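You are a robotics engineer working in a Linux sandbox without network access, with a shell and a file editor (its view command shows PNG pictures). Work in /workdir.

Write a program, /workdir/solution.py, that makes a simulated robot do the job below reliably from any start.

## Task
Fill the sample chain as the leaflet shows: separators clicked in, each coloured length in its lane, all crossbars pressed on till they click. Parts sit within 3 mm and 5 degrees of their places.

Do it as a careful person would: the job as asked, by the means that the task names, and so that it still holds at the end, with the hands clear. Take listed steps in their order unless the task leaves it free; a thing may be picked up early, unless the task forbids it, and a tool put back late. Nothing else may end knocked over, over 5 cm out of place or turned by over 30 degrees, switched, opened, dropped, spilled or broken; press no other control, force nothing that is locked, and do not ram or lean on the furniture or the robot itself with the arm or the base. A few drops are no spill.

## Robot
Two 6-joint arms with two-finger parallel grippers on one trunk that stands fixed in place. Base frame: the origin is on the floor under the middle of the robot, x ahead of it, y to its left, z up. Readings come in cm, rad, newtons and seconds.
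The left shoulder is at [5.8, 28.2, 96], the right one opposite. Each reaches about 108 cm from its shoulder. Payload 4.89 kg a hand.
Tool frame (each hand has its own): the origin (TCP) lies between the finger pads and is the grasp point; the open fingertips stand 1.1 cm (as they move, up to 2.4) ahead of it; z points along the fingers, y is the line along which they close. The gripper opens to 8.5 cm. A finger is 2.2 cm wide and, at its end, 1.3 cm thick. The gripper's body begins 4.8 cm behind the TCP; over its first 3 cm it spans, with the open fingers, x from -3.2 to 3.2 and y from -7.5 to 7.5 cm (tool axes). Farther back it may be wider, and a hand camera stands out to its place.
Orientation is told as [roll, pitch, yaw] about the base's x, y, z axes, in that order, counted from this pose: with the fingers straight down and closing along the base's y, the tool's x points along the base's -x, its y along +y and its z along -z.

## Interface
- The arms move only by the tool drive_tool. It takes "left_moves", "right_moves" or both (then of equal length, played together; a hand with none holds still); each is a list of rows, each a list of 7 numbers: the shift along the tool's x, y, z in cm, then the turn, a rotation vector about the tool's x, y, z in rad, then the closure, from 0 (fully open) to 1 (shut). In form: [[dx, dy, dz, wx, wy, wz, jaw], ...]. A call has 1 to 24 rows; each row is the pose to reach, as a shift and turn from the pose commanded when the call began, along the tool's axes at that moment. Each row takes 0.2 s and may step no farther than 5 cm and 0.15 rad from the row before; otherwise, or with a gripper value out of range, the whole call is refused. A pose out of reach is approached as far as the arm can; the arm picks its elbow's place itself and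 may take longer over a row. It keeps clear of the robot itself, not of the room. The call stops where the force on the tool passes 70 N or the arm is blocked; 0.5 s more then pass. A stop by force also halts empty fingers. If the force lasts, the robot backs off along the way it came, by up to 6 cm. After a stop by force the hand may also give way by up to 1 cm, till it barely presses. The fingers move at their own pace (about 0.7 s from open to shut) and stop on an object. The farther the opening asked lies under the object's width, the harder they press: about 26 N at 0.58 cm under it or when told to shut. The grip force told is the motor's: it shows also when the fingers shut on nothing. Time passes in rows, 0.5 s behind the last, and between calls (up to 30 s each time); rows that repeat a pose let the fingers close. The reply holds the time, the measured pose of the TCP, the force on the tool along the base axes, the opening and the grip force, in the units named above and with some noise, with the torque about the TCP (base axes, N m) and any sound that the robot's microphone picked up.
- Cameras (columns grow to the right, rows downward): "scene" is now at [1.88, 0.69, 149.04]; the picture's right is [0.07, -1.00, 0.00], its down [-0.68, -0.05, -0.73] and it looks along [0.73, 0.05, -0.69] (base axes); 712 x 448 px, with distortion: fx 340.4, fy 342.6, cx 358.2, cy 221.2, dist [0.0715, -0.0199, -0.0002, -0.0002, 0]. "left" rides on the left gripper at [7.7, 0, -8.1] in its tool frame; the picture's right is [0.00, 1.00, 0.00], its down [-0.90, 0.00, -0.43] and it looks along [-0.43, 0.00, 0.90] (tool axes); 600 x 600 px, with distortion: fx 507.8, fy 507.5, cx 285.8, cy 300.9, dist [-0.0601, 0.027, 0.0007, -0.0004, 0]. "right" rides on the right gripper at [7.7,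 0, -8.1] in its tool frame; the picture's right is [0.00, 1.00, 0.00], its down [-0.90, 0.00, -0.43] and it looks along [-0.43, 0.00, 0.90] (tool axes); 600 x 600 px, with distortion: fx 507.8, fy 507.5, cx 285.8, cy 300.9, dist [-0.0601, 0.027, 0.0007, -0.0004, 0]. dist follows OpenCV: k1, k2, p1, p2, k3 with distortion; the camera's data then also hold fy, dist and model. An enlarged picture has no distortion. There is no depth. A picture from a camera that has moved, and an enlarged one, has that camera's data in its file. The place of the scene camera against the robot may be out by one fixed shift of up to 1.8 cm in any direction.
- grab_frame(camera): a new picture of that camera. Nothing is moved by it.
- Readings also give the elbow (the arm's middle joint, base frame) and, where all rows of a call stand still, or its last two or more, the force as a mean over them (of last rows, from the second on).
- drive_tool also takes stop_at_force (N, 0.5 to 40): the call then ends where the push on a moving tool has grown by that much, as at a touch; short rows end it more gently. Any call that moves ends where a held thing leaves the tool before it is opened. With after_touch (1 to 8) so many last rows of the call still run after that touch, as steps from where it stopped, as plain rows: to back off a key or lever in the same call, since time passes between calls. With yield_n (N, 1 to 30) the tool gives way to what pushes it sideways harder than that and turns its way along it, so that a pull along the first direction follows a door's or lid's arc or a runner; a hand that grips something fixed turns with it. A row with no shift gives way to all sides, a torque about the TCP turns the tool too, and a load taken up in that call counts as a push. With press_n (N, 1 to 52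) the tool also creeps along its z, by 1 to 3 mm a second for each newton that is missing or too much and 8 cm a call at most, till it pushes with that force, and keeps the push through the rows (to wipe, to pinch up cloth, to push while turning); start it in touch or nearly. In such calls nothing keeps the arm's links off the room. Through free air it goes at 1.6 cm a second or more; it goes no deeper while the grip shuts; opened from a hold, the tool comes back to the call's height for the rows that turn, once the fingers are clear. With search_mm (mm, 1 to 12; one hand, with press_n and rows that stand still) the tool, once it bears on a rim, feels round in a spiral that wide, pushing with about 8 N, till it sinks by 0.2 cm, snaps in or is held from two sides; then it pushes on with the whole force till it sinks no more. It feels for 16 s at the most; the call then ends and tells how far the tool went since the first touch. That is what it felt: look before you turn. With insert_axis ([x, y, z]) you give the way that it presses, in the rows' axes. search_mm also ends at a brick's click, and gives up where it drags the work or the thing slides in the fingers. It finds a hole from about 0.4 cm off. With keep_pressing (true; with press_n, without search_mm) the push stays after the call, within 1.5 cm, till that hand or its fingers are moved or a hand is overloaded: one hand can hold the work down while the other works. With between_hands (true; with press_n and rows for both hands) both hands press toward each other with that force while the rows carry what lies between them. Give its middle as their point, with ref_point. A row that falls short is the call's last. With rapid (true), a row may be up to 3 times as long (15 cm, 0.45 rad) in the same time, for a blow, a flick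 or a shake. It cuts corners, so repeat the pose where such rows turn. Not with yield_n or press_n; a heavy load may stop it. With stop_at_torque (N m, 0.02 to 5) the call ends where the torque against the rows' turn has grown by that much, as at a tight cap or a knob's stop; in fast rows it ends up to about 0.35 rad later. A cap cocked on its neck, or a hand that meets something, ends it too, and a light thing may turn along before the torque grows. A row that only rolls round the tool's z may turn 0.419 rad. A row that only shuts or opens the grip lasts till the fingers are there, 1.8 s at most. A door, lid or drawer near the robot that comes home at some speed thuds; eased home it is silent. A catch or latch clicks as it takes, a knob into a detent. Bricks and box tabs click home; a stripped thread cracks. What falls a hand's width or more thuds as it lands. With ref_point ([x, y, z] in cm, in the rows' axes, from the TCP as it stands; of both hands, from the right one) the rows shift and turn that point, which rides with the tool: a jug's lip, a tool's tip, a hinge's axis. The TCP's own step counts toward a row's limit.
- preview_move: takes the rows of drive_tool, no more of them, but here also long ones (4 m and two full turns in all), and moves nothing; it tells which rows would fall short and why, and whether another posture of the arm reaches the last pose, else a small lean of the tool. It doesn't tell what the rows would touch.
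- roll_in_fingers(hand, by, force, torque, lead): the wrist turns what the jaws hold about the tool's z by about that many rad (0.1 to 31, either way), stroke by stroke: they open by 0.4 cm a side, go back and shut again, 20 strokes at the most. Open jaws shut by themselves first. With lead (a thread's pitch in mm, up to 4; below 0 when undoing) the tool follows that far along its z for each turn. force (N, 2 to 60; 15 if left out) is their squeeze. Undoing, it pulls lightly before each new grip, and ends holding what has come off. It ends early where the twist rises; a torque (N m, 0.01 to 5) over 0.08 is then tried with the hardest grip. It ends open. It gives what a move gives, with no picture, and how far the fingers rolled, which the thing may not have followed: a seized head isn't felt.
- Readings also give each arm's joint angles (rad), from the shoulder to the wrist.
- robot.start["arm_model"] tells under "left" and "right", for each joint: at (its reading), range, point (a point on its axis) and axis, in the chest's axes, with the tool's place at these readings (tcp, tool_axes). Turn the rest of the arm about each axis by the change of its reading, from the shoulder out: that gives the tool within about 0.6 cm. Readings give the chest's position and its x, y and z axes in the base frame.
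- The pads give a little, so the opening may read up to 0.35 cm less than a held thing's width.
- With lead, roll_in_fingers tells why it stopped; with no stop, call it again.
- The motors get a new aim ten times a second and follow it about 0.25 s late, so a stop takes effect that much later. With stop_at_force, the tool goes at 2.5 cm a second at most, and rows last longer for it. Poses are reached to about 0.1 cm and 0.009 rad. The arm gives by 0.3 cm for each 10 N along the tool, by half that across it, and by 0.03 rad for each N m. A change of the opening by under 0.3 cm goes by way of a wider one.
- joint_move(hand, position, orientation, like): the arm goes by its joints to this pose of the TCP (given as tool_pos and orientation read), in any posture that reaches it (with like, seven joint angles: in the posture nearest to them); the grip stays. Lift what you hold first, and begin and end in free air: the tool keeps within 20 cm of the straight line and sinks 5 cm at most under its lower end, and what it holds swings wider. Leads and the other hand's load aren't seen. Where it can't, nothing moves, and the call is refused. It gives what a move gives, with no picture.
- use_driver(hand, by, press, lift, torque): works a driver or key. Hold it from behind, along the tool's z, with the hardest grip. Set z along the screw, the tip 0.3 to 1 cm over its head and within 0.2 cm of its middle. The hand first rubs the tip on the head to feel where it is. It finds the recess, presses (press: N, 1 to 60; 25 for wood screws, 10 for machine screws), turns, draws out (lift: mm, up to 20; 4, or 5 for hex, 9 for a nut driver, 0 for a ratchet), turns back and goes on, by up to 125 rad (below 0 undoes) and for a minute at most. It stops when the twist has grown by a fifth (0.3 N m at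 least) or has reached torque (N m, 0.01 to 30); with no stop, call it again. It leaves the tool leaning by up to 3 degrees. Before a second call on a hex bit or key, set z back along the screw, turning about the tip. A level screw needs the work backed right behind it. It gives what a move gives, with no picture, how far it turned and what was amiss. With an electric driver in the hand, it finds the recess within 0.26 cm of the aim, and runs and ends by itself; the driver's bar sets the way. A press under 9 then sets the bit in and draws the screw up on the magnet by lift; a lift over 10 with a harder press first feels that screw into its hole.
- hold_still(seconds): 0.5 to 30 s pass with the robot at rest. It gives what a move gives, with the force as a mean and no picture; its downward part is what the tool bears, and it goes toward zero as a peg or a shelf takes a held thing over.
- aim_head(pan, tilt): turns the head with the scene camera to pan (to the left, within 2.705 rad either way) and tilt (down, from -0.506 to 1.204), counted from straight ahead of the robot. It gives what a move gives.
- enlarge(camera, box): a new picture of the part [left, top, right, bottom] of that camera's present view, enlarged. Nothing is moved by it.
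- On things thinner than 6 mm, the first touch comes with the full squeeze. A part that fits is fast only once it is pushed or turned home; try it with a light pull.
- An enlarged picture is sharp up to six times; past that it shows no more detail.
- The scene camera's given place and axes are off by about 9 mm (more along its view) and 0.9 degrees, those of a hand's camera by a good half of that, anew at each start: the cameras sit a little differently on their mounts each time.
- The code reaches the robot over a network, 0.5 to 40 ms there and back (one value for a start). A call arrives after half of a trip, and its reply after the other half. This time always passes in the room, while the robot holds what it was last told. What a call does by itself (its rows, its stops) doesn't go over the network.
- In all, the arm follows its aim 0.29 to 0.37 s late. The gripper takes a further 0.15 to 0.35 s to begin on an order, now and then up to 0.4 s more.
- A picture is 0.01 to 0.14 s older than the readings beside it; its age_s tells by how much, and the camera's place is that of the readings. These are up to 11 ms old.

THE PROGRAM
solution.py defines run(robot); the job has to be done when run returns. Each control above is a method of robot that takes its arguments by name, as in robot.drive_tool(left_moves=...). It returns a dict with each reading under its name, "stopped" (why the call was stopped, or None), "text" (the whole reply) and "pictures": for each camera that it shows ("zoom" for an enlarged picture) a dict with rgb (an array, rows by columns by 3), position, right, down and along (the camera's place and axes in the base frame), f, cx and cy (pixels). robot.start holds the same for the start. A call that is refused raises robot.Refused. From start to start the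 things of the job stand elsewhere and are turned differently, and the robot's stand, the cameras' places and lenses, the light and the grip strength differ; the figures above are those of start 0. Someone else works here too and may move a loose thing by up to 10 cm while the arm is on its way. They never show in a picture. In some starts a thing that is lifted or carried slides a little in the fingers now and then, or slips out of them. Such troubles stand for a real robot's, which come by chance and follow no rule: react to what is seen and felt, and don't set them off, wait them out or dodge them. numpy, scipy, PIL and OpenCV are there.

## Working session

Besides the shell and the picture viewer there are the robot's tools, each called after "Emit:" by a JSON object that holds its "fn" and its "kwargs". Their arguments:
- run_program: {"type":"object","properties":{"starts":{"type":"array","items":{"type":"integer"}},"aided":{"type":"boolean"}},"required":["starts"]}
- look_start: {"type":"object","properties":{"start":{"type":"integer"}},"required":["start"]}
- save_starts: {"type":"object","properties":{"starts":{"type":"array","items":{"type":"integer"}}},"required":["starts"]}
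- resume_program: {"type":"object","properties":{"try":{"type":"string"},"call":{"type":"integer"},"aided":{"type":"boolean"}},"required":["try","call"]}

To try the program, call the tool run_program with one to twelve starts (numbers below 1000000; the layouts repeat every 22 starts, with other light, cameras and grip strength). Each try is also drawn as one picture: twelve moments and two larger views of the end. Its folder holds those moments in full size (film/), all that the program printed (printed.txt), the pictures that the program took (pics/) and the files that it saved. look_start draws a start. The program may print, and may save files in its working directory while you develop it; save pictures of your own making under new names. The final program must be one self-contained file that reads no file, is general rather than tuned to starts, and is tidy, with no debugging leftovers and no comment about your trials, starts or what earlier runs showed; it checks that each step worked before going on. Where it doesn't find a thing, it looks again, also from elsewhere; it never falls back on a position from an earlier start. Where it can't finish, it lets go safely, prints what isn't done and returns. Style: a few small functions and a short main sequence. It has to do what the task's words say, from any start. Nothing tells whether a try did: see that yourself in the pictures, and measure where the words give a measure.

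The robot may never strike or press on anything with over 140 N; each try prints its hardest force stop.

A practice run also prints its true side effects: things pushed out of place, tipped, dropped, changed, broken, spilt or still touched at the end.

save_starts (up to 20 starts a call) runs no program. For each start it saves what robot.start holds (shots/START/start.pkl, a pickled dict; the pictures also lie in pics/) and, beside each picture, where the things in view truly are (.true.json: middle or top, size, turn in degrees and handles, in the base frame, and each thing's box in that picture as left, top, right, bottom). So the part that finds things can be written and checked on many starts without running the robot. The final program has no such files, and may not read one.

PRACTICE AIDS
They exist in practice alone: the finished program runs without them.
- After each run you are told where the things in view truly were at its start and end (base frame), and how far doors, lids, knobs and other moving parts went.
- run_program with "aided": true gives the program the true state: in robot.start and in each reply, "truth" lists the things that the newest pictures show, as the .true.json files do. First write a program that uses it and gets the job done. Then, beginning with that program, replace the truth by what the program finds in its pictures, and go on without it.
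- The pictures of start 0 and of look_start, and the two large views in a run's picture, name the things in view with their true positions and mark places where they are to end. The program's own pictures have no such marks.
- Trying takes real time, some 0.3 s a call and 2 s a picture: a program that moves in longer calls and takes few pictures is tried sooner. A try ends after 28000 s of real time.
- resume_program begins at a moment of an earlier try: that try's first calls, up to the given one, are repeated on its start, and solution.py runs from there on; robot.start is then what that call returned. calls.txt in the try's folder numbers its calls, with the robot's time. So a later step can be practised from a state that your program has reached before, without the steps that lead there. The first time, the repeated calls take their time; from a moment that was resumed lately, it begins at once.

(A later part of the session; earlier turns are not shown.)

```bash
cd /workdir; cat src/c_*.py src/d_*.py
```

```text
# ---------------------------------------------------------------- pictures

HUES = {"orange": (20, 11), "yellow": (46, 14), "green": (120, 40), "blue": (218, 25)}


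def ramp(values, zero, one):
    return np.clip((values - zero) / (one - zero), 0, 1).astype(np.float32)


def likeness(picture, colour):
    """1 where the picture has this colour, 0 where it hasn't."""
    hue, saturation, value = cv2.split(cv2.cvtColor(picture, cv2.COLOR_RGB2HSV))
    if colour in HUES:
        middle, width = HUES[colour]
        return ramp(abs(hue - middle), width * 1.2, width * 0.8) * ramp(saturation, 0.3, 0.45) * ramp(value, 0.1, 0.2)
    plain = ramp(saturation * value, 0.24, 0.14)
    if colour == "dark":
        return plain * ramp(value, 0.62, 0.46)
    return plain * (ramp(value, 0.08, 0.2) * ramp(value, 0.8, 0.66) if colour == "grey" else ramp(value, 0.2, 0.32))


class View:
    """An undistorted picture with the pose of its camera, and the hand if that shows in it."""

    def __init__(self, picture, eye, own=()):
        rgb = np.float32(picture["rgb"])
        self.grey = rgb.mean(2)
        self.colours = cv2.GaussianBlur(rgb, (0, 0), 0.8) / (np.percentile(rgb.max(2), 80) * eye.tint)
        self.f, self.centre = picture["f"], np.array([picture["cx"], picture["cy"]])
        axes = np.column_stack([picture["right"], picture["down"], picture["along"]])
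        self.told = pose(picture["position"], Rotation.from_matrix(axes).as_matrix())
        self.eye, self.own, self.likenesses = eye, list(own), {}

    @property
    def pose(self):
        return inverse(self.eye.chain) @ self.told @ self.eye.mount

    def project(self, points):
        q = apply(inverse(self.pose), points)
        return q[..., :2] / np.maximum(q[..., 2:], 1e-3) * self.f + self.centre

    def scale(self, points):
        """Pixels per cm at these points."""
        return self.f / np.linalg.norm(points - self.pose[:3, 3], axis=-1)

    def sample(self, image, points, outside=0.0):
        uv = self.project(points).astype(np.float32)
        flat = uv.reshape(-1, 2)
        flat = np.resize(flat, (-(-len(flat) // 512), 512, 2))
        got = cv2.remap(image, flat, None, cv2.INTER_LINEAR, borderValue=(outside,) * 4)
        count = uv.size // 2
        return got.reshape((-1,) + image.shape[2:])[:count].reshape(uv.shape[:-1] + image.shape[2:])

    def likeness(self, colour):
        if colour not in self.likenesses:
            self.likenesses[colour] = likeness(self.colours, colour)
        return self.likenesses[colour]

    def clear_of(self, things, above=0.0, colour=None):
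        """1 where the picture shows neither the hand, nor things of that colour, nor any above that height."""
        mask, back = np.ones_like(self.grey), inverse(self.pose)
        for thing in [*things, *self.own]:
            always = thing in self.own or thing.kind.colour == colour
            for box in thing.kind.shape + np.array([[-1], [1]]) * (0 if thing.kind.round else 0.2):
                corners = apply(thing.at, lattice(*box.T))
                if apply(back, corners)[:, 2].min() > 1 and (always or corners[:, 2].max() > above):
                    cv2.fillConvexPoly(mask, cv2.convexHull(np.int32(np.rint(self.project(corners)))), 0)
        return mask


class Eye:
    """A camera, with what has been learnt about its mount, its colour cast and the chain's place."""

    def __init__(self, robot, name, chain):
        self.robot, self.name, self.chain, self.mount = robot, name, chain, np.eye(4)
        self.lens, self.tint = robot.start["pictures"][name], np.ones(3, np.float32)

    def picture(self, told=None, points=None, own=()):
        """The whole view, or the part that holds the points (seen from the camera pose told)."""
        size = np.array(self.lens["rgb"].shape[1::-1], float)
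        low, high = np.zeros(2), size
        if points is not None:
            q = apply(inverse(inverse(self.chain) @ told @ self.mount), points)
            uv = q[:, :2] / np.maximum(q[:, 2:], 1.0) * self.lens["f"] + [self.lens["cx"], self.lens["cy"]]
            half = size / 2 * np.clip((np.ptp(uv, axis=0) / size).max(), 1 / 6, 1)
            middle = np.clip((uv.min(0) + uv.max(0)) / 2, half, size - half)
            low, high = middle - half, middle + half
        reply = self.robot.enlarge(camera=self.name, box=[int(round(c)) for c in (*low, *high)])
        return View(reply["pictures"]["zoom"], self, own)

    def balance(self, view):
        """Take the colour cast from the bare bench."""
        bench = view.colours[(view.likeness("pale") > 0.9) & (view.colours.max(2) > 0.75)]
        tint = np.median(bench, axis=0) * self.tint if len(bench) else self.tint
        self.tint = tint / tint.max()


def locate(kind, views, height, known=(), area=((-14, 33), (-66, 66))):
    """Yield the likeliest flat-lying poses of such a thing at that height, each with its score up to 1."""
    half = kind.size[:2] / 2
    cell = 0.3 if half[1] < 2 else 0.5
    rim = int(np.hypot(*half + 1.5) / cell)
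    grid = plane(*(np.arange(a - rim * cell, b + rim * cell, cell) for a, b in area), height)
    masks = [view.clear_of(known, height + 0.3, kind.colour) for view in views]
    seen = sum(view.sample(mask, grid) for view, mask in zip(views, masks))
    alike = sum(view.sample(mask * view.likeness(kind.colour), grid) for view, mask in zip(views, masks))
    alike, unlike = np.array([alike, seen - alike]) / np.maximum(seen, 1)
    offsets, grid = plane(*[np.arange(-rim, rim + 1) * cell] * 2, 0), grid[rim:-rim, rim:-rim]
    best, yaws = np.zeros((2, *grid.shape[:2]), np.float32)
    for yaw in np.arange(0, np.pi, min(0.08, 0.5 / half[0])):
        outside = (abs(apply(spin(Z, -yaw), offsets)[..., :2]) - half).max(-1)
        inner, around = ramp(outside, 0, -cell), np.float32((outside > 0.5) & (outside < 1.3))
        score = (cv2.matchTemplate(alike, inner / inner.sum() - around / around.sum(), cv2.TM_CCORR)
                 - cv2.matchTemplate(unlike, inner / inner.sum() / 2, cv2.TM_CCORR))
        yaws[score > best] = yaw
        best = np.maximum(best, score)
    while best.max() > 0:
        cell = np.unravel_index(best.argmax(), best.shape)
        at = slide(grid[cell]) @ spin(Z, float(yaws[cell]))
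        yield float(best[cell]), at
        best[(abs(apply(inverse(at), grid)[..., :2]) < half + [1.5, 1.0]).all(-1)] = 0


def outline(kind, camera):
    """Points on the edges that the camera sees (all in the thing's frame), their normals, and which are contour."""
    if kind.round:
        length, radius, _ = kind.shape[0, 1]
        facing = unit(camera * [0, 1, 1])
        across = np.cross(facing, X)
        sides = lattice(span(-length, length, 0.5), [-radius, radius], [0])
        ends = lattice([-length, length], span(-0.25, 0.25, 0.05) * radius, [radius])
        ends[:, 2] *= np.sign(length - np.sign(ends[:, 0]) * camera[0])
        points = np.vstack([sides, ends]) @ [X, across, facing]
        tangents = np.repeat([X, across], [len(sides), len(ends)], axis=0)
        outward, faces = points * [0, 1, 1], np.ones(len(points))
        outward[len(sides):] = points[len(sides):] * X
    else:
        points, tangents, first, second = kind.edges
        outward, faces = first + second, sum(dot(face, camera - points) > 0 for face in (first, second))
    normals = unit(np.cross(tangents, points - camera))
    normals *= np.sign(dot(normals, outward))[:, None]
    return points[faces > 0], normals[faces > 0], faces[faces > 0] == 1


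def edges_near(thing, view, reach, mask):
    """For each point of the outline: how far outward the picture has an edge, and how clear that is."""
    points, normals, contour = outline(thing.kind, apply(inverse(thing.at), view.pose[:3, 3]))
    used = (view.sample(mask, apply(thing.at, points)) > 0.9) & (contour | (reach < 0.25))
    points, normals, contour = points[used], normals[used], contour[used]
    if not used.any():
        return points, normals, np.zeros(0), np.zeros(0), np.zeros(0)
    offsets = np.linspace(-reach, reach, 31)
    pixel = max(1.2 / float(view.scale(thing.place)), reach / 20)

    def along(image, by):
        return view.sample(image, apply(thing.at, points[:, None] + (offsets[:, None] + by) * normals[:, None]))

    strength = np.linalg.norm(along(view.colours, pixel) - along(view.colours, -pixel), axis=-1)
    strength *= along(mask, 2 * pixel) * along(mask, -2 * pixel)
    if thing.kind.colour != "pale":
        inner, outer = (along(view.likeness(thing.kind.colour), side * pixel) for side in (-2.5, 2.5))
        strength *= np.where(contour[:, None], np.clip(inner - outer, 0.2, 1), inner * outer)
    best = (strength * np.exp(-(offsets / reach) ** 2)).argmax(1)
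    peak = strength * (abs(np.arange(31) - best[:, None]) <= 2)
    trust = np.where(normals @ thing.at[2, :3] < -0.25, 0.2, 1)
    return points, normals, peak ** 2 @ offsets / (dot(peak, peak) + 1e-9), ramp(peak.max(1), 0.02, 0.12), trust


def coloured_share(thing, views, masks):
    """How much of the thing's place in the pictures has its colour."""
    core = apply(thing.at, thing.kind.core)
    shown = np.array([view.sample(mask, core) for view, mask in zip(views, masks)])
    return np.sum(shown * [view.sample(view.likeness(thing.kind.colour), core) for view in views]) / (shown.sum() + 1)


def fit(thing, views, freedom, reach=1.0, others=()):
    """Move the thing till its outline lies on edges in the pictures; returns the share that does.

    The columns of freedom are the steps, in the thing's frame, by which it may well be off.
    """
    start = thing.at
    masks = [view.clear_of(others, thing.place[2] + 0.3) for view in views]
    finest = max(0.12, 2.5 / min(float(view.scale(thing.place)) for view in views))
    for reach in np.maximum(reach * np.array([1, 1, 0.6, 0.35, 0.22, 0.15, 0]), finest):
        found = [edges_near(thing, view, reach, mask) for view, mask in zip(views, masks)]
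        points, normals, gaps, clear, trust = map(np.concatenate, zip(*found))
        rows, change = np.hstack([normals, np.cross(points, normals)]), np.zeros(6)
        prior = reach ** 2 * inverse(freedom @ freedom.T)
        for _ in range(5):
            weighted = rows.T * clear * trust / (1 + (4 * (gaps - rows @ change) / reach) ** 2)
            change = np.linalg.solve(weighted @ rows + prior, weighted @ gaps - prior @ step_of(inverse(start) @ thing.at))
        thing.at = thing.at @ step(change)
    support = (clear * trust) @ (abs(gaps - rows @ change) < finest / 2) / max(trust.sum(), 30)
    return float(support * ramp(coloured_share(thing, views, masks), 0.4, 0.8))


# ---------------------------------------------------------------- arms

def aimed(target, distance, heading, slant, roll=0.0):
    """The tool pose whose camera faces the target along the heading, slanted from straight down."""
    camera = slide(target) @ spin(Z, heading) @ spin(Y, -slant) @ FINGERS_DOWN @ spin(Z, np.pi / 2 + roll)
    return camera @ slide(Z, -distance) @ inverse(CAMERA)


def backed(tool, by):
    """The tool drawn back from a grip: as nearly upward as the fingers' plane allows."""
    return slide(unit(Z - tool[2, 1] * tool[:3, 1]), by) @ tool


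class Arm:
    """One arm with its gripper and its camera."""

    OFFSET, WRIST, HAND, REACH = 13.4, 10.0, 24.2, 80.8

    def __init__(self, robot, name, chain, readings, tried):
        self.robot, self.name, self.readings, self.tried = robot, name, readings, tried
        self.side = 1 if name == "left" else -1
        self.eye = Eye(robot, name, chain)
        self.opening, self.load = FULL_OPENING, None
        self.foot = np.add(robot.start["chest position"], [6.0, 42.0 * self.side, 0.0])

    def reading(self, key):
        return np.array(self.readings[f"{self.name}_{key}"], float)

    @property
    def pose(self):
        turned = pose(self.reading("tool_pos"), Rotation.from_euler("xyz", self.reading("orientation")).as_matrix())
        return inverse(self.eye.chain) @ turned @ FINGERS_DOWN

    @property
    def base(self):
        return apply(inverse(self.eye.chain), self.foot)

    def wrist(self, place, z):
        """How far the arm is stretched, and the tool's x axis at zero roll of the wrist."""
        centre = place - self.HAND * z - self.base
        aside = np.arcsin(np.minimum(1.0, self.OFFSET / np.hypot(centre[..., 0], centre[..., 1])))
        heading = np.arctan2(centre[..., 1], centre[..., 0]) + self.side * aside
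        ahead = np.stack([np.cos(heading), np.sin(heading), 0 * heading], -1)
        link = unit(np.cross(z, np.cross(Z, ahead)))
        joint = centre - self.WRIST * link
        return np.hypot(dot(joint, ahead), joint[..., 2]), -link

    def posture(self, tool):
        stretch, x = self.wrist(tool[..., :3, 3], tool[..., :3, 2])
        return stretch, np.arctan2(dot(x, tool[..., :3, 1]), dot(x, tool[..., :3, 0]))

    def strain(self, tool):
        """How awkward the pose is for the arm; inf if it is out of reach."""
        stretch, roll = self.posture(tool)
        lean = np.arccos(np.clip(-tool[..., 2, 2], -1, 1))
        cost = 3 * lean ** 2 + 0.15 * np.maximum(stretch - self.REACH + 4, 0) + 0.03 * roll ** 2
        return np.where((stretch > 35) & (stretch < self.REACH) & (abs(roll) < 2.9) & (lean < 1.2), cost, np.inf)

    def between(self, a, b, share):
        """The pose on the way from a to b, with the wrist kept within its range."""
        place = a[:3, 3] + share * (b[:3, 3] - a[:3, 3])
        if angle_between(a, b) < 0.5 and abs(self.posture(a)[1] - self.posture(b)[1]) < 1.5:
            return pose(place, (a @ spin(step_of(inverse(a) @ b)[3:], share))[:3, :3])
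        z = unit(a[:3, 2] + share * (b[:3, 2] - a[:3, 2]))
        roll = (1 - share) * self.posture(a)[1] + share * self.posture(b)[1]
        x = apply(spin(z, -roll), self.wrist(place, z)[1])
        return pose(place, np.column_stack([x, np.cross(z, x), z]))

    def path(self, a, b, pace):
        """Poses from a to b in steps that a row may take."""
        least = max(np.linalg.norm(b[:3, 3] - a[:3, 3]) / pace, angle_between(a, b) / 0.12, 1)
        for count in itertools.count(int(np.ceil(least))):
            poses = np.array([self.between(a, b, k / count) for k in range(count + 1)])
            if angle_between(poses[1:], poses[:-1]).max() < 0.12:
                return list(poses[1:])

    def drive(self, poses, **options):
        """Play the poses as rows; returns why the arm stopped, if it did."""
        start = inverse(self.pose)
        rows = [[*step_of(start @ p).tolist(), 1 - self.opening / FULL_OPENING] for p in poses]
        self.readings.update(heard=None)
        try:
            self.readings.update(self.robot.drive_tool(**{f"{self.name}_moves": rows}, **options))
        except self.robot.Refused as refusal:
            raise Failed(f"a move was refused: {refusal}") from None
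        lost = self.load and ("left the tool" in (self.readings["stopped"] or "") or not self.holds(self.load))
        if lost and not self.clicked:
            name, self.load = self.load.kind.name, None
            raise Failed(f"the {name} slipped out")
        return self.readings["stopped"]

    @property
    def clicked(self):
        return "snap" in str(self.readings["heard"])

    def holds(self, load):
        return -0.5 < self.reading("grip_width") - load.width < 0.15

    def take(self, kind, at):
        """Note that the part at that pose sits midway between the fingers."""
        held = inverse(self.pose) @ at
        self.load = Thing(kind, slide(Y, -apply(held, kind.middle)[1]) @ held)

    def grip(self, kind, at):
        self.set_fingers(0.0)
        if not self.holds(Thing(kind, inverse(self.pose) @ at)):
            raise Failed(f"the fingers missed the {kind.name}")
        self.take(kind, at)

    def reluctance(self, tools):
        """The cost of doing once more what has come to nothing at these places."""
        return 3.0 * sum(np.linalg.norm(tools[:, :3, 3] - place, axis=1) < 1.0 for place in self.tried)

    def move(self, *goals, pace=4.0, **options):
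        """Go through the goals in turn; returns why the arm stopped, if it did."""
        poses = [self.pose]
        for goal in goals:
            poses += self.path(poses[-1], goal, pace)
        for chunk in np.array_split(np.array(poses[1:]), -(-(len(poses) - 1) // 20)):
            if self.drive(chunk, **options):
                return self.readings["stopped"]
        return None

    def short_of(self, goal):
        return np.linalg.norm(self.pose[:3, 3] - goal[:3, 3])

    def settle(self, goal):
        """Take out what a long move leaves over."""
        for _ in range(3):
            if self.short_of(goal) > 0.035 or angle_between(self.pose, goal) > 0.006:
                self.move(goal)

    def reach_to(self, goal, slack=0.1):
        """Go there gently; nothing may be in the way before the last bit."""
        if self.move(goal, pace=0.5, stop_at_force=4) and self.short_of(goal) > slack:
            raise Failed("something is in the hand's way")

    def set_fingers(self, opening):
        self.opening = opening
        self.drive([self.pose] * 2)

    def raised(self, tool):
        """The pose, lifted as far as hand and load need to pass over everything."""
        points = hand(self.load.width if self.load else self.opening).points
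        points = np.vstack([points, self.load.points]) if self.load else points
        return lifted(tool, max(0.0, SAFE_Z - apply(tool, points)[:, 2].min()))

    def rise(self):
        start = lifted(self.pose, 2.0) if self.load else backed(self.pose, 2.0)
        self.move(start, self.raised(start), pace=1.2)

    def go(self, goal):
        """Travel to the goal, or to right above it if it lies low."""
        start = self.raised(self.pose)
        way = [self.raised(p) for p in self.path(start, self.raised(goal), 3.6)]
        if self.move(start, *way, way[-1]) or self.short_of(way[-1]) > 2.0:
            raise Failed(f"the {self.name} arm did not get there")

    def park(self):
        rest = inverse(self.eye.chain) @ slide(self.foot + [42, 20 * self.side, 8]) @ FINGERS_DOWN
        if self.short_of(rest) > 2.0:
            self.go(rest)

    def look(self, points=None):
        own = Thing(hand(round(float(self.reading("grip_width")), 1)), self.pose)
        return self.eye.picture(self.eye.chain @ self.pose @ CAMERA, points, [own])

    def look_at(self, target, sight, distance, relief, width=40):
        """A picture of the target from as near that direction as the arm can come."""
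        self.opening = FULL_OPENING
        tools = aimed(target, distance, *lattice(span(0, 6.0, 0.26), span(0, 0.9, 0.15), span(0, 5.8, 0.52)).T)
        cost = (8 * np.linalg.norm((tools @ CAMERA)[:, :3, 2] - sight, axis=1) + self.strain(tools)
                + 0.4 * abs(self.posture(tools)[1] - self.posture(self.pose)[1]))
        for tool in tools[np.argsort(cost)[:np.isfinite(cost).sum()]]:
            if relief.gap(apply(tool, hand(FULL_OPENING).points), 1.5) > 2.0:
                self.go(tool)
                return self.look(target + lattice(*[(-width / 2, width / 2)] * 2, [0]))
        raise Failed(f"the {self.name} camera can't see that place")
```

```bash
cd /workdir; cat src/e_*.py src/f_*.py src/g_*.py
```

```text
# ---------------------------------------------------------------- finding the chain

def chain_offset(view, reach, angles):
    """The shift and turn on the bench that lay the chain's black ladder on the picture."""
    walls = lattice([-5.4, 5.4], span(-14, 14, 1.4), [2.0, 3.2, 4.3])
    rungs = lattice(span(-4, 4, 1), LINKS, [FLOOR_Z])
    gaps = lattice(span(-2, 4, 1), [-14, -8.4, -2.8, 2.8, 8.4, 14], [1.0])
    around = np.vstack([lattice([-9.5, 11], span(-15, 15, 1.5), [0]), lattice(span(-6, 6, 1.5), [-18, 18], [1])])
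    dark = cv2.GaussianBlur(view.likeness("dark"), (0, 0), 0.25 * float(view.scale(np.zeros(3))))
    best = np.zeros(3)
    for spacing, width, turns in ((max(0.4, reach / 30), reach, angles), (0.2, 1.0, span(-0.04, 0.04, 0.02))):
        shifts = best * [1, 1, 0] + lattice(span(-width, width, spacing), span(-width, width, spacing), [0])
        tried = []
        for angle in best[2] + np.asarray(turns):
            score = sum(weight * view.sample(dark, shifts[:, None] + apply(spin(Z, angle), part), 0.3).mean(1)
                        for weight, part in ((1, walls), (0.7, rungs), (-0.8, gaps), (-0.6, around)))
            tried.append((score.max(), *shifts[score.argmax(), :2], angle))
        top, *best = max(tried)
        best = np.array(best)
    return top, slide(best * [1, 1, 0]) @ spin(Z, best[2])


def find_screw(view, near, reach):
    """The pixel of the hexagon socket of the screw near that point, or None."""
    cell, rim = 0.04, 10
    offsets = np.arange(-int(reach / cell) - rim, int(reach / cell) + rim + 1) * cell
    points = near + plane(offsets, offsets, 0)
    patch = view.sample(view.grey, points)
    radius = np.hypot(*np.mgrid[-rim:rim + 1, -rim:rim + 1]) * cell
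    head, mask = cv2.GaussianBlur(np.float32(radius > 0.2), (0, 0), 1), np.float32(radius < 0.35)
    kernel = (head - head[mask > 0].mean()) * mask
    contrast = cv2.matchTemplate(patch, kernel / (kernel ** 2).sum(), cv2.TM_CCORR)
    match = np.nan_to_num(cv2.matchTemplate(patch, head, cv2.TM_CCOEFF_NORMED, mask=mask), posinf=0, neginf=0)
    match *= np.clip(contrast / 40, 0, 1)
    i, j = np.add(np.unravel_index(match[1:-1, 1:-1].argmax(), np.subtract(match.shape, 2)), 1)
    if match[i, j] < 0.75:
        return None
    peak = [(a - c) / (2 * (a - 2 * b + c) - 1e-9) for a, b, c in (match[i - 1:i + 2, j], match[i, j - 1:j + 2])]
    return view.project(points[i + rim, j + rim] + cell * np.clip([*peak, 0], -1, 1))


def sightings(view, offset, reach):
    found = [(view, screw, find_screw(view, apply(offset, screw), reach)) for screw in SCREWS]
    return [item for item in found if item[2] is not None]


def adjust(eye, seen, chain_doubt, mount_doubt):
    """Fit the camera's mount and the chain's place to the screws seen; returns their errors."""
    chain, mount = eye.chain, step_of(eye.mount)

    def errors(x):
        eye.mount, eye.chain = step(x[:6]), chain @ step([*x[6:9], 0, 0, x[9]])
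        misses = [(view.project(screw) - uv) / view.scale(screw) for view, screw, uv in seen]
        return np.r_[0.02 * x[:6] / mount_doubt, 0.02 * x[6:] / chain_doubt, np.ravel(misses)]

    x = least_squares(errors, np.r_[mount, np.zeros(4)], loss="soft_l1", f_scale=0.04).x
    return np.linalg.norm(errors(x)[10:].reshape(-1, 2), axis=1)


def calibrate(arm):
    """Look at the chain's screws from all round, which gives the camera's mount and the chain's place."""
    doubts = np.array([5, 5, 2, 0.3]), np.array([0.8, 0.8, 0.8, 0.01, 0.01, 0.01])
    views, seen = [], []
    for distance, heading, slant in ((36, 1.6, 0.1), (30, 2.5, -0.35), (29, 1.6, 0.6), (33, 0, 0.55),
                                     (30, -1.5, 0.65), (31, -1.0, 0.2)):
        tools = slide(unit(arm.base * [1, 1, 0]), span(0, 15, 1)) @ aimed(2 * Z, distance, arm.side * heading, slant)
        for tool in tools[np.isfinite(arm.strain(tools))][:1]:
            arm.go(tool)
            views.append(arm.look())
            arm.eye.balance(views[-1])
            _, offset = chain_offset(views[-1], 3.0 if seen else 6.0, [0.0] if seen else span(-0.15, 0.15, 0.05))
            if not seen:
                arm.eye.chain, offset = arm.eye.chain @ offset, np.eye(4)
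            seen += sightings(views[-1], offset, 0.8)
            adjust(arm.eye, seen, *doubts)
    for reach in (0.4, 0.2):
        seen = [item for view in views for item in sightings(view, np.eye(4), reach)]
        misses = adjust(arm.eye, seen, *doubts)
    if len(seen) < 14 or np.median(misses) > 0.08:
        raise Failed("the chain's screws were not found")


def calibrate_head(view, chain):
    """Fit the scene camera's mount to the chain's place as the hands have found it."""
    eye = view.eye
    seen = sightings(view, chain_offset(view, 2.0, [0.0])[1], 0.8)
    eye.mount, eye.chain = inverse(view.told) @ chain @ inverse(eye.chain) @ view.told @ eye.mount, chain
    if len(seen) >= 4:
        adjust(eye, seen, np.full(4, 1e-3), np.array([1, 1, 1.5, 0.015, 0.015, 0.015]))


# ---------------------------------------------------------------- measuring things

FREE = np.diag([2, 2, 2, 0.05, 0.3, 0.3])
TUMBLED = np.diag([1, 1, 1, 0.4, 0.4, 0.4])
IN_HAND = np.diag([0.5, 0.1, 0.3, 0.002, 0.1, 0.005])


def level(at):
    """The freedom of a thing at that pose to slide and turn on what it lies on."""
    return np.kron(np.eye(2), at[:3, :3].T) @ np.diag([2, 2, 0.01, 0.001, 0.001, 0.3])


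def best_fit(kind, guesses, views, freedom, others, reach=1.0):
    """The support and pose of the best fit from these poses."""
    things = [Thing(kind, at) for at in guesses]
    supports = [fit(thing, views, freedom, reach, others) for thing in things]
    return max(supports), things[np.argmax(supports)].at


def on_ray(at, view, height):
    """The pose moved along the camera's line of sight to that height."""
    ray = at[:3, 3] - view.pose[:3, 3]
    return slide(ray, (height - at[2, 3]) / ray[2]) @ at


def grooves(at, view):
    """How strongly the three grooves of a crossbar's top show on this face."""
    face = view.sample(view.grey, apply(at, plane(span(-3.6, 3.6, 0.1), span(-0.66, 0.66, 0.02), 0)), np.nan)
    ridges = face - cv2.blur(face, (9, 1))
    return float(np.std(np.median(np.nan_to_num(ridges / (face + 10)), axis=0)))


def levelled(at):
    """The pose turned about its x axis till its y axis is level and its z axis looks up."""
    across = unit(np.cross(Z, at[:3, 0]))
    return pose(at[:3, 3], np.column_stack([at[:3, 0], across, np.cross(at[:3, 0], across)]))


def footing(kind):
    """The part's skin, a little shrunk so that what only stands beside it doesn't count."""
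    return kind.middle + (kind.points - kind.middle) * [0.97, 0.3 if kind.round else 0.88, 0.97]


def rested(part, relief):
    """The pose in which the part would come to rest if it were let down where it is."""
    face = upper_face(part)[0]
    top = part.at @ face
    pitch, roll = lattice(span(-0.36, 0.36, 0.012), [0] if part.kind.round else span(-0.45, 0.45, 0.09)).T
    poses = slide(top[:3, 3]) @ spin(Z, np.arctan2(top[1, 0], top[0, 0])) @ spin(Y, pitch) @ spin(X, roll) @ inverse(face)
    gaps = relief.gap(apply(poses, footing(part.kind)), 0)
    best = np.argmax(gaps - 0.01 * part.kind.size.max() * abs(pitch) - 0.05 * abs(roll))
    return lifted(poses[best], -gaps[best])


def grounded(part, support, views, others):
    """The part's support and pose, resting on known things if the pictures allow that; none if it is inside the chain."""
    low = rested(part, Relief(others))
    low_support, low = best_fit(part.kind, [low], views, level(low), others, 0.4)
    if low_support > support - (0 if on_edge(part) else 0.15):
        return low_support, low
    return support * (Relief(FIXED).gap(apply(part.at, footing(part.kind)), 0) > -0.5), part.at


def right_way_up(at, views):
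    """A crossbar's pose, turned over if its upper face shows no grooves."""
    upright, turned = sorted((at, at @ slide(Z, -0.6) @ spin(X, np.pi)), key=lambda p: -p[2, 2])
    plain = np.median([grooves(upright, view) for view in views]) < 0.018
    return turned if upright[2, 2] > 0.7 and plain else upright


def measure_long(kind, near, flat, views, others):
    """Fit a crossbar or a length at any height and slope."""
    heights, slope = ((0.8, 2.2, 3.8, 5.6), 0.1) if kind.round else ((1.1, 2.2, 3.5, 4.9), 0.2)
    guesses = [on_ray(flat, views[0], z) @ spin(Y, pitch) for z in heights for pitch in (0, -slope, slope)]
    if kind is BAR:
        guesses += [on_ray(flat, views[0], z) @ spin(X, roll) for z in (1.2, 2.3) for roll in (-1.15, 1.15)]
    support, at = best_fit(kind, [near, *guesses], views, FREE, others)
    return grounded(Thing(kind, levelled(at) if kind.round else right_way_up(at, views)), support, views, others)


def measure_separator(near, views, others):
    if near[2, 2] > 0.9:
        return best_fit(SEPARATOR, [near], views, level(near), others, 0.4)
    support, at = best_fit(SEPARATOR, [near], views, TUMBLED, others, 0.5)
    return grounded(Thing(SEPARATOR, at), support, views, others)


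def measure(thing, views, others):
    """The support and pose of a thing near its known place, from a view from above and slanting ones."""
    kind, near = thing.kind, thing.at
    if kind is SEPARATOR:
        return measure_separator(near, views, others)
    _, flat = next(locate(kind, views[:1], near[2, 3], others, [(c - 7, c + 7) for c in thing.place[:2]]), (0, near))
    if kind.depths:
        return measure_long(kind, near, flat, views, others)
    return best_fit(kind, [near, flat], views, level(flat), others)


# ---------------------------------------------------------------- planning grips

Plan = namedtuple("Plan", "cost arm tool held opening goal", defaults=[None] * 5)
NO_PLAN = Plan(np.inf)
CLEARANCE = 0.08
TOO_DEAR = 12.0

# The spare opening, the room kept round the hand, and what that costs.
STYLES = ((1.4, 0.4, 0.0), (0.9, 0.2, 0.4), (0.5, 0.1, 1.0))


def cheapest(plans):
    return min(plans, key=lambda plan: plan.cost, default=NO_PLAN)


def pinch(width, tilt, depth):
    """Tool poses over a face: tilted, the fingertips that deep past it, and the pads' touch centred on its origin."""
    tools = spin(Y, tilt) @ FINGERS_DOWN
    pad = apply(tools, lattice(span(-1.1, 1.1, 0.1), [0], fingertip(width) - span(0, 2, 0.1)))
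    top = pad[..., 2].min(-1) + depth
    touch = pad[..., 2] < top[:, None]
    return slide(X, -dot(pad[..., 0], touch) / touch.sum(-1)) @ slide(Z, -top) @ tools


def placing(arm, load, goals, relief, clearance=CLEARANCE):
    """The cost and the goal of the best place to let go of a part so held."""
    tools = goals @ inverse(load.at)
    cost = arm.strain(tools) + 0.6 * (goals[:, 2, 3] - goals[:, 2, 3].min())
    points = np.vstack([hand(load.width).points, hand(round(load.width + 0.6, 1)).points])
    for k in np.argsort(cost)[:np.isfinite(cost).sum()]:
        if relief.gap(apply(tools[k], points), 0.2) > clearance:
            return cost[k], goals[k]
    return np.inf, None


def grips_on(kind, face, half, shares, tilts):
    """Tool poses in the part's frame that pinch it across this face, how deep the pads get hold of it, and a cost."""
    alongs = np.unique(np.round(np.multiply(shares, half[0] * 2)) / 2)
    along, _, depth = lattice(alongs, tilts, kind.depths).T
    grips = (face @ slide(X, alongs)[:, None] @ pinch(2 * half[1], *lattice(tilts, kind.depths).T)).reshape(-1, 4, 4)
    flanks = apply(inverse(face), kind.points)
    bite = depth
    for flank in (flanks[side * flanks[:, 1] > half[1] - 0.2] for side in (-1, 1)):
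        points = apply(inverse(grips) @ face, flank)
        touched = (points[..., 2] < fingertip(2 * half[1])) & (abs(points[..., 0]) < 1.1)
        bite = np.minimum(bite, depth + np.where(touched, flank[:, 2], -np.inf).max(1))
    return grips, bite, 0.04 * along ** 2 + 1.2 * np.log(kind.depths[0] / np.maximum(bite, 0.01))


def plan_pinch(arm, thing, goals, relief, face, half, shares, tilts, least_bite):
    """The best way to take the part to one of the goals, pinched across this face."""
    kind, width = thing.kind, round(2 * half[1], 1)
    grips, bite, cost = grips_on(kind, face, half, shares, tilts)
    n, flip, roll = lattice(range(len(grips)), [0, np.pi], span(-0.6, 0.6, 0.2) if kind.round else [-0.2, 0, 0.2]).T
    grips, bite, cost = grips[n.astype(int)] @ spin(Z, flip), bite[n.astype(int)], cost[n.astype(int)]
    axis = face @ slide(Z, -half[2])
    tools = thing.at @ axis @ spin(X, roll) @ inverse(axis) @ grips
    cost += arm.strain(tools) + abs(roll) * (0.5 if kind.round else 3) + arm.reluctance(tools)
    cost[bite - (0 if kind.round else abs(roll) * half[1]) < least_bite] = np.inf
    least = cost + np.min([arm.strain(goal @ grips) for goal in goals], axis=0)
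    best = NO_PLAN
    for spare, room, price in STYLES:
        opening = round(width + spare, 1)
        for batch in np.array_split(np.argsort(least), len(least) // 100 + 1):
            batch = batch[price + least[batch] < min(best.cost - 0.3, TOO_DEAR)]
            batch = batch[relief.gap(apply(tools[batch], hand(opening).points), room) > CLEARANCE]
            for k in batch[relief.gap(apply(tools[batch], hand(round(width + 0.1, 1)).points), 0) > CLEARANCE][:25]:
                extra, goal = placing(arm, Thing(kind, inverse(grips[k])), goals, relief)
                if goal is not None:
                    extra += 0.02 * half[0] * abs(arm.posture(tools[k])[1] - arm.posture(goal @ grips[k])[1])
                    best = cheapest([best, Plan(price + cost[k] + extra, arm, tools[k], inverse(grips[k]), opening, goal)])
    return best


def plan_grip(arms, thing, goals, relief, shares=span(-0.8, 0.8, 0.1), tilts=span(-0.8, 0.8, 0.2), least_bite=0.2):
    """The best way for one of the arms to take the part, at these shares of its half length, to one of the goals."""
    face, half = upper_face(thing)
    if not len(goals) or relief.gap(apply(thing.at @ face, lattice(span(-half[0], half[0], 0.4), [0], [0])), 0) < -0.8:
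        return NO_PLAN
    ways = [(face, half)]
    if thing.kind is SEPARATOR and not upright(thing):
        ways.append((face @ spin(Z, np.pi / 2), half[[1, 0, 2]]))
    tilts = [tilt for tilt in tilts if abs(tilt) < 0.5 or not thing.kind.round]
    return cheapest(plan_pinch(arm, thing, goals, relief, *way, shares, tilts, least_bite) for arm in arms for way in ways)


def free_spots(thing, relief):
    """Poses of the part, with the same face up, on bare bench with room all round; the handiest first."""
    kind, attitude = thing.kind, pose(axes=upper_face(thing)[0][:3, :3].T)
    x, y, yaw = lattice(span(-11, 25, 2), span(-60, 60, 2), np.arange(4) * np.pi / 2).T
    corners = skin(kind.shape, 2.0)
    spots = slide(X, x) @ slide(Y, y) @ spin(Z, yaw) @ lifted(attitude, -apply(attitude, corners)[:, 2].min())
    points = apply(spots, corners) * [1, 1, 0]
    inside = (points[..., 0].min(1) > (-6 if kind.round else -12.5)) & (abs(points[..., 1]).max(1) < 64)
    order = np.argsort(np.hypot(2 * x, y) + 6 * np.maximum(-4 - x, 0))
    return spots[order][((relief.gap(points, 2.2) >= 0) & inside)[order]]


def plan_drag(arm, point, travel, relief):
    """How to set the shut fingertips on that point so that they can travel that way."""
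    yaw, lean, x, y = lattice(np.arange(12) * np.pi / 6, [0, -0.35, 0.35, -0.7, 0.7], *[span(-1.2, 1.2, 0.3)] * 2).T
    tools = (slide(point) @ slide(X, x) @ slide(Y, y) @ spin(Z, yaw) @ spin(Y, lean) @ FINGERS_DOWN
             @ slide(X, 1.1 * np.sign(lean)) @ slide(Z, -fingertip(0)))
    cost = arm.strain(tools) + x ** 2 + y ** 2 + abs(lean) + arm.reluctance(tools) / 3
    cost[(lean != 0) & (np.hypot(x, y) > 0.35)] = np.inf
    for batch in np.array_split(np.argsort(cost)[:np.isfinite(cost).sum()], 12):
        for share in (0, 1, 0.5):
            batch = batch[relief.gap(apply(slide(travel, share) @ tools[batch], hand(0.0).points), 0.1) > CLEARANCE]
        for k in batch[:1]:
            return Plan(cost[k], arm, tools[k], goal=slide(travel) @ tools[k])
    return NO_PLAN
```

```bash
cd /workdir; cat src/h_*.py src/i_*.py src/z_*.py
```

```text
# ---------------------------------------------------------------- keeping track of the bench

class Bench:
    """What lies where, and the cameras that tell it."""

    def __init__(self, robot):
        readings, ahead = dict(robot.start), slide([78.0, 0.0, BENCH_HEIGHT])
        self.robot, self.head, self.head_told = robot, Eye(robot, "scene", ahead), None
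        self.tried = []
        self.arms = [Arm(robot, name, ahead, readings, self.tried) for name in ("left", "right")]
        self.loose, self.seated, self.views, self.busy = [], [], [], self.arms[0]

    def others(self, thing=None):
        return [other for other in FIXED + self.loose + self.seated if other is not thing]

    def empty_seats(self):
        return [(kind, seat) for kind, seat in SEATS if not any(thing.at is seat for thing in self.seated)]

    def accept(self, part, seat):
        self.loose.remove(part)
        self.seated.append(Thing(part.kind, seat))

    def use(self, arm):
        """Park every arm but this one."""
        for other in self.arms:
            if other is not arm:
                other.park()
        self.busy = arm or self.busy
        return arm

    def nearest(self, place):
        return min(self.arms, key=lambda arm: np.linalg.norm(arm.base - place))

    def overview(self, xs, ys):
        self.use(None)
        return self.head.picture(self.head_told, lattice(xs, ys, [0, 5]))

    def find_chain(self):
        self.use(None)
        self.robot.aim_head(pan=0.0, tilt=0.76)
        self.head_told = self.head.picture().told
        view = self.overview([-20, 25], [-45, 45])
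        self.head.balance(view)
        self.head.chain = self.head.chain @ chain_offset(view, 27.0, span(-0.5, 0.5, 0.1))[1]
        for arm in self.arms:
            arm.eye.chain = self.head.chain
            calibrate(self.use(arm))
        calibrate_head(self.overview([-9, 9], [-20, 20]), self.arms[0].eye.chain)

    def inspect(self, thing, arm=None):
        """Look at the thing from three sides and correct its pose; False if it isn't there."""
        arm, length = self.use(arm or self.nearest(thing.place)), thing.kind.size[0]
        relief, across = Relief(self.others()), spin(Z, np.arctan2(thing.at[1, 1], thing.at[0, 1]) + 0.4)[:3, 0]
        self.views = [arm.look_at(apply(thing.at, X * side * length / 4), unit(0.75 * side * across - Z),
                                  24 + length / 3, relief, length + 9) for side in (0, 1, -1)]
        support, at = measure(thing, self.views, self.others(thing))
        if support > 0.45:
            thing.at, thing.measured = at, np.linalg.norm(at[:3, 3] - thing.place) < 3.0
        return support > 0.45

    def doubt(self, thing):
        """Note that the thing is handled, so that it and whatever it touches may shift."""
        for other in self.loose:
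            other.measured &= cdist(other.points[::3], thing.points[::3]).min() > 1.0

    def forget(self, place):
        """Give up what is known of the things near this place that can move."""
        def near(thing):
            return cdist(thing.points[:, :2], [place[:2]]).min() < 4.0

        self.loose = [thing for thing in self.loose if not near(thing)]
        self.seated = [thing for thing in self.seated if not (near(thing) and thing.kind.round)]
        if self.missing(STAND):
            self.loose = [thing for thing in self.loose if thing.kind is not SEPARATOR]

    def missing(self, kind):
        return max(1, sum(kind is wanted for wanted, _ in SEATS)) - sum(thing.kind is kind for thing in self.others())

    def add(self, thing):
        if not any(other.kind is thing.kind and np.linalg.norm(other.place - thing.place) < 1.2 for other in self.others()):
            self.loose.append(thing)

    def find(self, kind, views):
        """Take a close look at the likeliest places till all things of this kind are known."""
        places = locate(kind, views, 2.0 if kind.round else kind.rest, self.others())
        for score, at in itertools.islice(places, self.missing(kind) + 2):
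            thing = Thing(kind, at)
            if score > 0.15 and self.missing(kind) > 0 and self.inspect(thing):
                self.add(thing)
                if kind is STAND:
                    self.check_sockets(thing)

    def check_sockets(self, stand):
        for at in stand.at @ pose(SOCKETS):
            if fit(Thing(SEPARATOR, at), self.views, level(at) / 20, 0.2, self.others()) > 0.45:
                self.add(Thing(SEPARATOR, at, measured=True))

    def from_above(self, places, distance):
        relief = Relief(self.others())
        return [self.use(self.nearest(place)).look_at(place, -Z, distance, relief, 60) for place in places]

    def take_stock(self, near=None):
        """Find the things that aren't known: near that place, then from the head, then from above all over."""
        looks = [lambda: [self.overview([-14, 36], ys) for ys in ((-66, -16), (-27, 27), (16, 66))],
                 lambda: self.from_above(lattice([8], span(-48, 48, 24), [0]), 44)]
        if near is not None:
            looks.insert(0, lambda: self.from_above([near * [1, 1, 0]], 40))
        for look in map(functools.cache, looks):
            for kind in (*LANES, STAND, RACK, TRAY, BAR):
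                if self.missing(kind) > 0:
                    self.find(kind, look())


# ---------------------------------------------------------------- handling parts

def pick(bench, thing, plan):
    """Take the part as planned, after a last look from right above it."""
    arm, before = bench.use(plan.arm), thing.at
    arm.opening = plan.opening
    arm.go(backed(plan.tool, 5.0))
    support = fit(thing, [arm.look()], level(before) / 8, 0.4, bench.others(thing))
    if support < 0.3 or np.linalg.norm(thing.place - before[:3, 3]) > 0.6:
        raise Failed(f"the {thing.kind.name} has been moved")
    tool = thing.at @ inverse(before) @ plan.tool
    arm.reach_to(backed(tool, 2.0))
    arm.settle(backed(tool, 2.0))
    arm.reach_to(tool, 0.25)
    if Relief(bench.others(thing)).gap(apply(tool, hand(plan.opening).points), 0) < 0.2:
        arm.move(lifted(tool, -0.35), pace=0.1, stop_at_force=1.5)
    arm.grip(thing.kind, tool @ plan.held)
    bench.loose.remove(thing)
    bench.doubt(thing)
    arm.rise()
    return arm


def release(bench, arm):
    """Open the fingers and draw back; returns the part."""
    part, width, arm.load = Thing(arm.load.kind, arm.pose @ arm.load.at), arm.load.width, None
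    bench.loose.append(part)
    arm.set_fingers(round(width + 0.6, 1))
    arm.rise()
    return part


def put_down(bench, arm, goal):
    """Lower the part till it touches."""
    tool = goal @ inverse(arm.load.at)
    arm.go(tool)
    if not arm.move(lifted(tool, 0.7), pace=0.5, stop_at_force=2):
        arm.move(lifted(tool, -0.4), pace=0.1, stop_at_force=1.5)
    release(bench, arm)


def put_anywhere(bench, arm):
    """Set the held part down on a free spot, the way up that it is."""
    relief, part = Relief(bench.others()), Thing(arm.load.kind, arm.pose @ arm.load.at)
    _, goal = placing(arm, arm.load, free_spots(part, relief)[:60], relief)
    if goal is None:
        raise Failed(f"there is no room to put the {part.kind.name} down")
    put_down(bench, arm, goal)


def gauge(arm, goal):
    """Measure how the part sits in the fingers, holding it beside its goal against the pale bench."""
    tool = goal @ inverse(arm.load.at)
    arm.go(slide(X, 4.5 * np.sign(tool[0, 0])) @ tool)
    part = Thing(arm.load.kind, arm.pose @ arm.load.at)
    if fit(part, [arm.look()], IN_HAND, 0.6) > 0.4:
        arm.take(part.kind, part.at)


def press_home(arm, goal, force):
    """Feel the part into its seat and push; True if it clicks."""
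    tool = goal @ inverse(arm.load.at)
    down = (-tool[2, :3]).tolist()
    arm.go(tool)
    arm.move(lifted(tool, 1.0), pace=0.5, stop_at_force=4)
    arm.settle(lifted(tool, 1.0))
    arm.drive([arm.pose] * 4, press_n=force, search_mm=4, insert_axis=down)
    if not arm.clicked and arm.pose[2, 3] < tool[2, 3] + 0.3:
        arm.drive([arm.pose] * 12, press_n=1.4 * force, insert_axis=down)
    return arm.clicked


def click_in(bench, arm, seat):
    """Seat the held part, or else put it down for a fresh grip."""
    kind = arm.load.kind
    _, goal = placing(arm, arm.load, seat @ EITHER_WAY, Relief(bench.others()), -0.2)
    for _ in range(0 if goal is None else 3):
        if kind is BAR:
            gauge(arm, goal)
        if press_home(arm, goal, 20 if kind is BAR else 14):
            bench.accept(release(bench, arm), seat)
            return
        arm.rise()
    put_anywhere(bench, arm)


def lay(bench, arm, goal):
    """Let a length go as low over its lane as the fingers can come."""
    tool = goal @ inverse(arm.load.at)
    arm.go(tool)
    if not arm.move(tool, pace=0.5, stop_at_force=3):
        arm.settle(tool)
    length = release(bench, arm)
    length.at = LANES[length.kind].copy()


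def hand_over(bench, giver, offer):
    """Hold an upside-down crossbar on end, for the other hand to take by its top; returns that arm."""
    taker = next(arm for arm in bench.arms if arm is not giver)
    giver.go(offer @ inverse(giver.load.at))
    giver.settle(offer @ inverse(giver.load.at))
    tool = min(offer @ pinch(BAR.size[1], [0.45], 0.9) @ EITHER_WAY, key=taker.strain)
    taker.opening = 3.6
    taker.go(tool @ slide(Z, -16))
    taker.move(tool @ slide(Z, -4))
    taker.reach_to(tool)
    taker.settle(tool)
    taker.grip(BAR, offer)
    giver.load = None
    giver.set_fingers(3.6)
    giver.move(giver.pose @ slide(Z, -8))
    return bench.use(taker)


def drag(bench, thing, plan):
    """Draw a part along under the shut fingertips, pressing lightly."""
    arm = bench.use(plan.arm)
    bench.doubt(thing)
    bench.tried.append(plan.tool[:3, 3])
    arm.opening = 0.0
    arm.go(plan.tool)
    touched = arm.move(lifted(plan.tool, 0.9), pace=0.4, stop_at_force=2)
    if touched or arm.move(lifted(plan.tool, -0.5), pace=0.1, stop_at_force=2):
        start, end = lifted(np.array([plan.tool, plan.goal]), arm.pose[2, 3] - plan.tool[2, 3] - 0.1)
        arm.move(start, start)
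        arm.move(end, end, pace=0.15, stop_at_force=12)
        thing.at = slide(arm.pose[:3, 3] - start[:3, 3], 0.8) @ thing.at
    arm.rise()


# ---------------------------------------------------------------- choosing the next step

Step = namedtuple("Step", "cost arm do", defaults=[None] * 2)
NO_STEP = Step(np.inf)


def in_chain(thing):
    return (abs(thing.points[:, :2]) < [6.0, 17.5]).all(1).any()


def in_lane(length):
    off = length.place - LANES[length.kind][:3, 3]
    return (abs(off) < [0.9, 8.0, 0.45]).all() and abs(length.at[1, 0]) > 0.99


def trim(bench, length, seat, relief):
    """Accept a length that lies true in its lane, or roll it nearer."""
    if seat is None or not length.kind.round or not in_lane(length):
        return NO_STEP
    off, skew = (length.place - seat[:3, 3]) * [1, 1, 0], length.at[0, 0] / length.at[1, 0]
    if np.linalg.norm(off) < 0.16 and abs(skew) < 0.05:
        return Step(0, None, lambda: bench.accept(length, seat))
    y = 8.4 * np.sign(skew * off[0])
    point = length.place + [skew * (y - off[1]), y - off[1], length.kind.size[2] / 2]
    shift = np.clip(-off - X * skew * y * (abs(skew) >= 0.05), -0.8, 0.8)
    plan = cheapest(plan_drag(arm, point - shift / 2, shift * [2, 1, 0], relief) for arm in bench.arms)
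    return Step(plan.cost, plan.arm, lambda: drag(bench, length, plan))


def offer_to(arm):
    """Where this arm holds a crossbar on end, its top toward the other arm."""
    return pose([-2, 0, 14], np.column_stack([Z, -arm.side * X, -arm.side * Y]))


def onward(bench, thing, seat, relief):
    """The step that takes the part toward its seat."""
    kind = thing.kind
    if seat is None or on_edge(thing):
        return NO_STEP
    if kind.round:
        goals = np.vstack([lifted(goal, span(0.1, 4.3, 0.3)) for goal in seat @ EITHER_WAY])
        plan = plan_grip(bench.arms, thing, goals, relief, span(-0.3, 0.3, 0.06))
        return Step(plan.cost, plan.arm, lambda: lay(bench, pick(bench, thing, plan), plan.goal))
    if upright(thing):
        plan = plan_grip(bench.arms, thing, seat @ EITHER_WAY, relief, span(-0.3, 0.3, 0.1), span(-0.6, 0.6, 0.2))
        return Step(plan.cost, plan.arm, lambda: click_in(bench, pick(bench, thing, plan), seat))
    if kind is SEPARATOR:
        plan = plan_grip(bench.arms, thing, free_spots(Thing(kind, np.eye(4)), relief)[:16], relief, span(-0.6, 0.6, 0.3))
        return Step(plan.cost + 2, plan.arm, lambda: put_down(bench, pick(bench, thing, plan), plan.goal))
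    plan = cheapest(plan_grip([arm], Thing(BAR, at), offer_to(arm)[None], relief, [-0.6, -0.7], [-0.45, -0.6])
                    for arm in bench.arms for at in thing.at @ EITHER_WAY)
    return Step(plan.cost + 2, plan.arm, lambda: click_in(bench, hand_over(bench, pick(bench, thing, plan), plan.goal), seat))


def aside(bench, thing, seat, relief):
    """The step that takes the part to a free spot, from which it can go on to its seat if it has one."""
    if on_edge(thing):
        return NO_STEP
    spots = free_spots(thing, relief)
    if seat is not None:
        spots = (spot for spot in spots[:40] if onward(bench, Thing(thing.kind, spot), seat, relief).cost < np.inf)
    plan = plan_grip(bench.arms, thing, np.array(list(itertools.islice(spots, 6))), relief, least_bite=0.0)
    return Step(plan.cost + 10, plan.arm, lambda: put_down(bench, pick(bench, thing, plan), plan.goal))


def helpful_shifts(bench, thing, relief):
    """The ways in which the part can slide, first those after which the fingers can take it."""
    ways, lengths = spin(Z, np.arange(12) * np.pi / 6)[:, None, :3, 0], span(0.4, 3.6, 0.4)
    slope = np.linalg.norm((thing.at @ upper_face(thing)[0])[:2, 2])
    shifts, points = ways * lengths[:, None], apply(thing.at, footing(thing.kind))
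    free = relief.gap(points + shifts[:, :, None], 0) > min(0, relief.gap(points, 0)) - 0.2 - slope * lengths
    shifts = shifts[:, ::2][np.cumprod(free, axis=1)[:, ::2] > 0]

    def cost(shift):
        moved = Thing(thing.kind, rested(Thing(thing.kind, slide(shift) @ thing.at), relief))
        plan = plan_grip([bench.nearest(moved.place)], moved, lifted(moved.at, [8]), relief,
                         span(-0.8, 0.8, 0.4), span(-0.6, 0.6, 0.3), least_bite=0.0)
        return min(plan.cost, TOO_DEAR) - 0.1 * np.linalg.norm(shift)

    return sorted(shifts, key=cost)


def nudge(bench, thing, _seat, relief):
    """The step that tips a crossbar off its edge, or draws a part to where the fingers have more room."""
    point = (thing.at @ upper_face(thing)[0])[:3, 3]
    if on_edge(thing):
        shifts = [-2.2 * unit(thing.at[:3, 2] * [1, 1, 0])]
    else:
        shifts = helpful_shifts(bench, thing, relief)
    plans = (cheapest(plan_drag(arm, point, shift, relief) for arm in bench.arms) for shift in shifts)
    plan = next((plan for plan in plans if plan.arm), NO_PLAN)
    return Step(plan.cost + 20, plan.arm, lambda: drag(bench, thing, plan))


def advance(bench):
    """Take one step toward filling the next seat, or any lane; loose parts in the chain come first."""
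    empty = bench.empty_seats()
    seats = {kind: seat for kind, seat in empty if kind.round} if empty[0][0].round else dict(empty[:1])
    parts = [thing for thing in bench.loose if thing.kind.depths]
    parts = [thing for thing in parts if in_chain(thing)] or [thing for thing in parts if thing.kind in seats]
    for way in (trim, onward, aside, nudge):
        steps = ((way(bench, thing, seats.get(thing.kind), Relief(bench.others(thing))), thing) for thing in parts)
        step, thing = min(steps, key=lambda pair: pair[0].cost, default=(NO_STEP, None))
        if step.cost == np.inf:
            continue
        if thing.measured:
            step.do()
        elif not bench.inspect(thing, step.arm):
            print(f"The {thing.kind.name} is not where it was.")
            bench.forget(thing.place)
            bench.take_stock(thing.place)
        return
    raise Failed(f"no {' or '.join(kind.name for kind in seats)} could be found or reached")


# ---------------------------------------------------------------- the job

def let_go(bench):
    """Leave both hands empty and above everything."""
    for arm in sorted(bench.arms, key=lambda arm: arm.load is not None):
        with contextlib.suppress(Failed):
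            if arm.load:
                put_anywhere(bench, bench.use(arm))
        with contextlib.suppress(Failed):
            arm.load = None
            arm.set_fingers(round(min(float(arm.reading("grip_width")) + 0.6, FULL_OPENING), 1))
            arm.rise()


def recover(bench):
    """After a mishap: free the hands and look anew at everything near it."""
    place = bench.busy.pose[:3, 3]
    bench.tried.append(place)
    let_go(bench)
    bench.forget(place)
    with contextlib.suppress(Failed):
        bench.take_stock(place)


def fill(bench):
    """Work step by step till every seat is filled or the work gets no further."""
    idle = most = 0
    while bench.empty_seats():
        try:
            advance(bench)
            idle += 1
        except Failed as mishap:
            print(f"Trying again: {mishap}.")
            recover(bench)
            idle += 4
        if len(bench.seated) > most:
            idle, most = 0, len(bench.seated)
        if idle > 45:
            raise Failed("the work gets no further")


def run(robot):
    bench = Bench(robot)
    try:
        bench.find_chain()
        bench.take_stock()
        fill(bench)
    except Failed as trouble:
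        print(f"Stopped: {trouble}.")
    let_go(bench)
    with contextlib.suppress(Failed):
        bench.use(None)
    left = [kind.name for kind, _ in bench.empty_seats()]
    print(f"Not in place: {', '.join(left)}." if left else "The chain is filled.")
```

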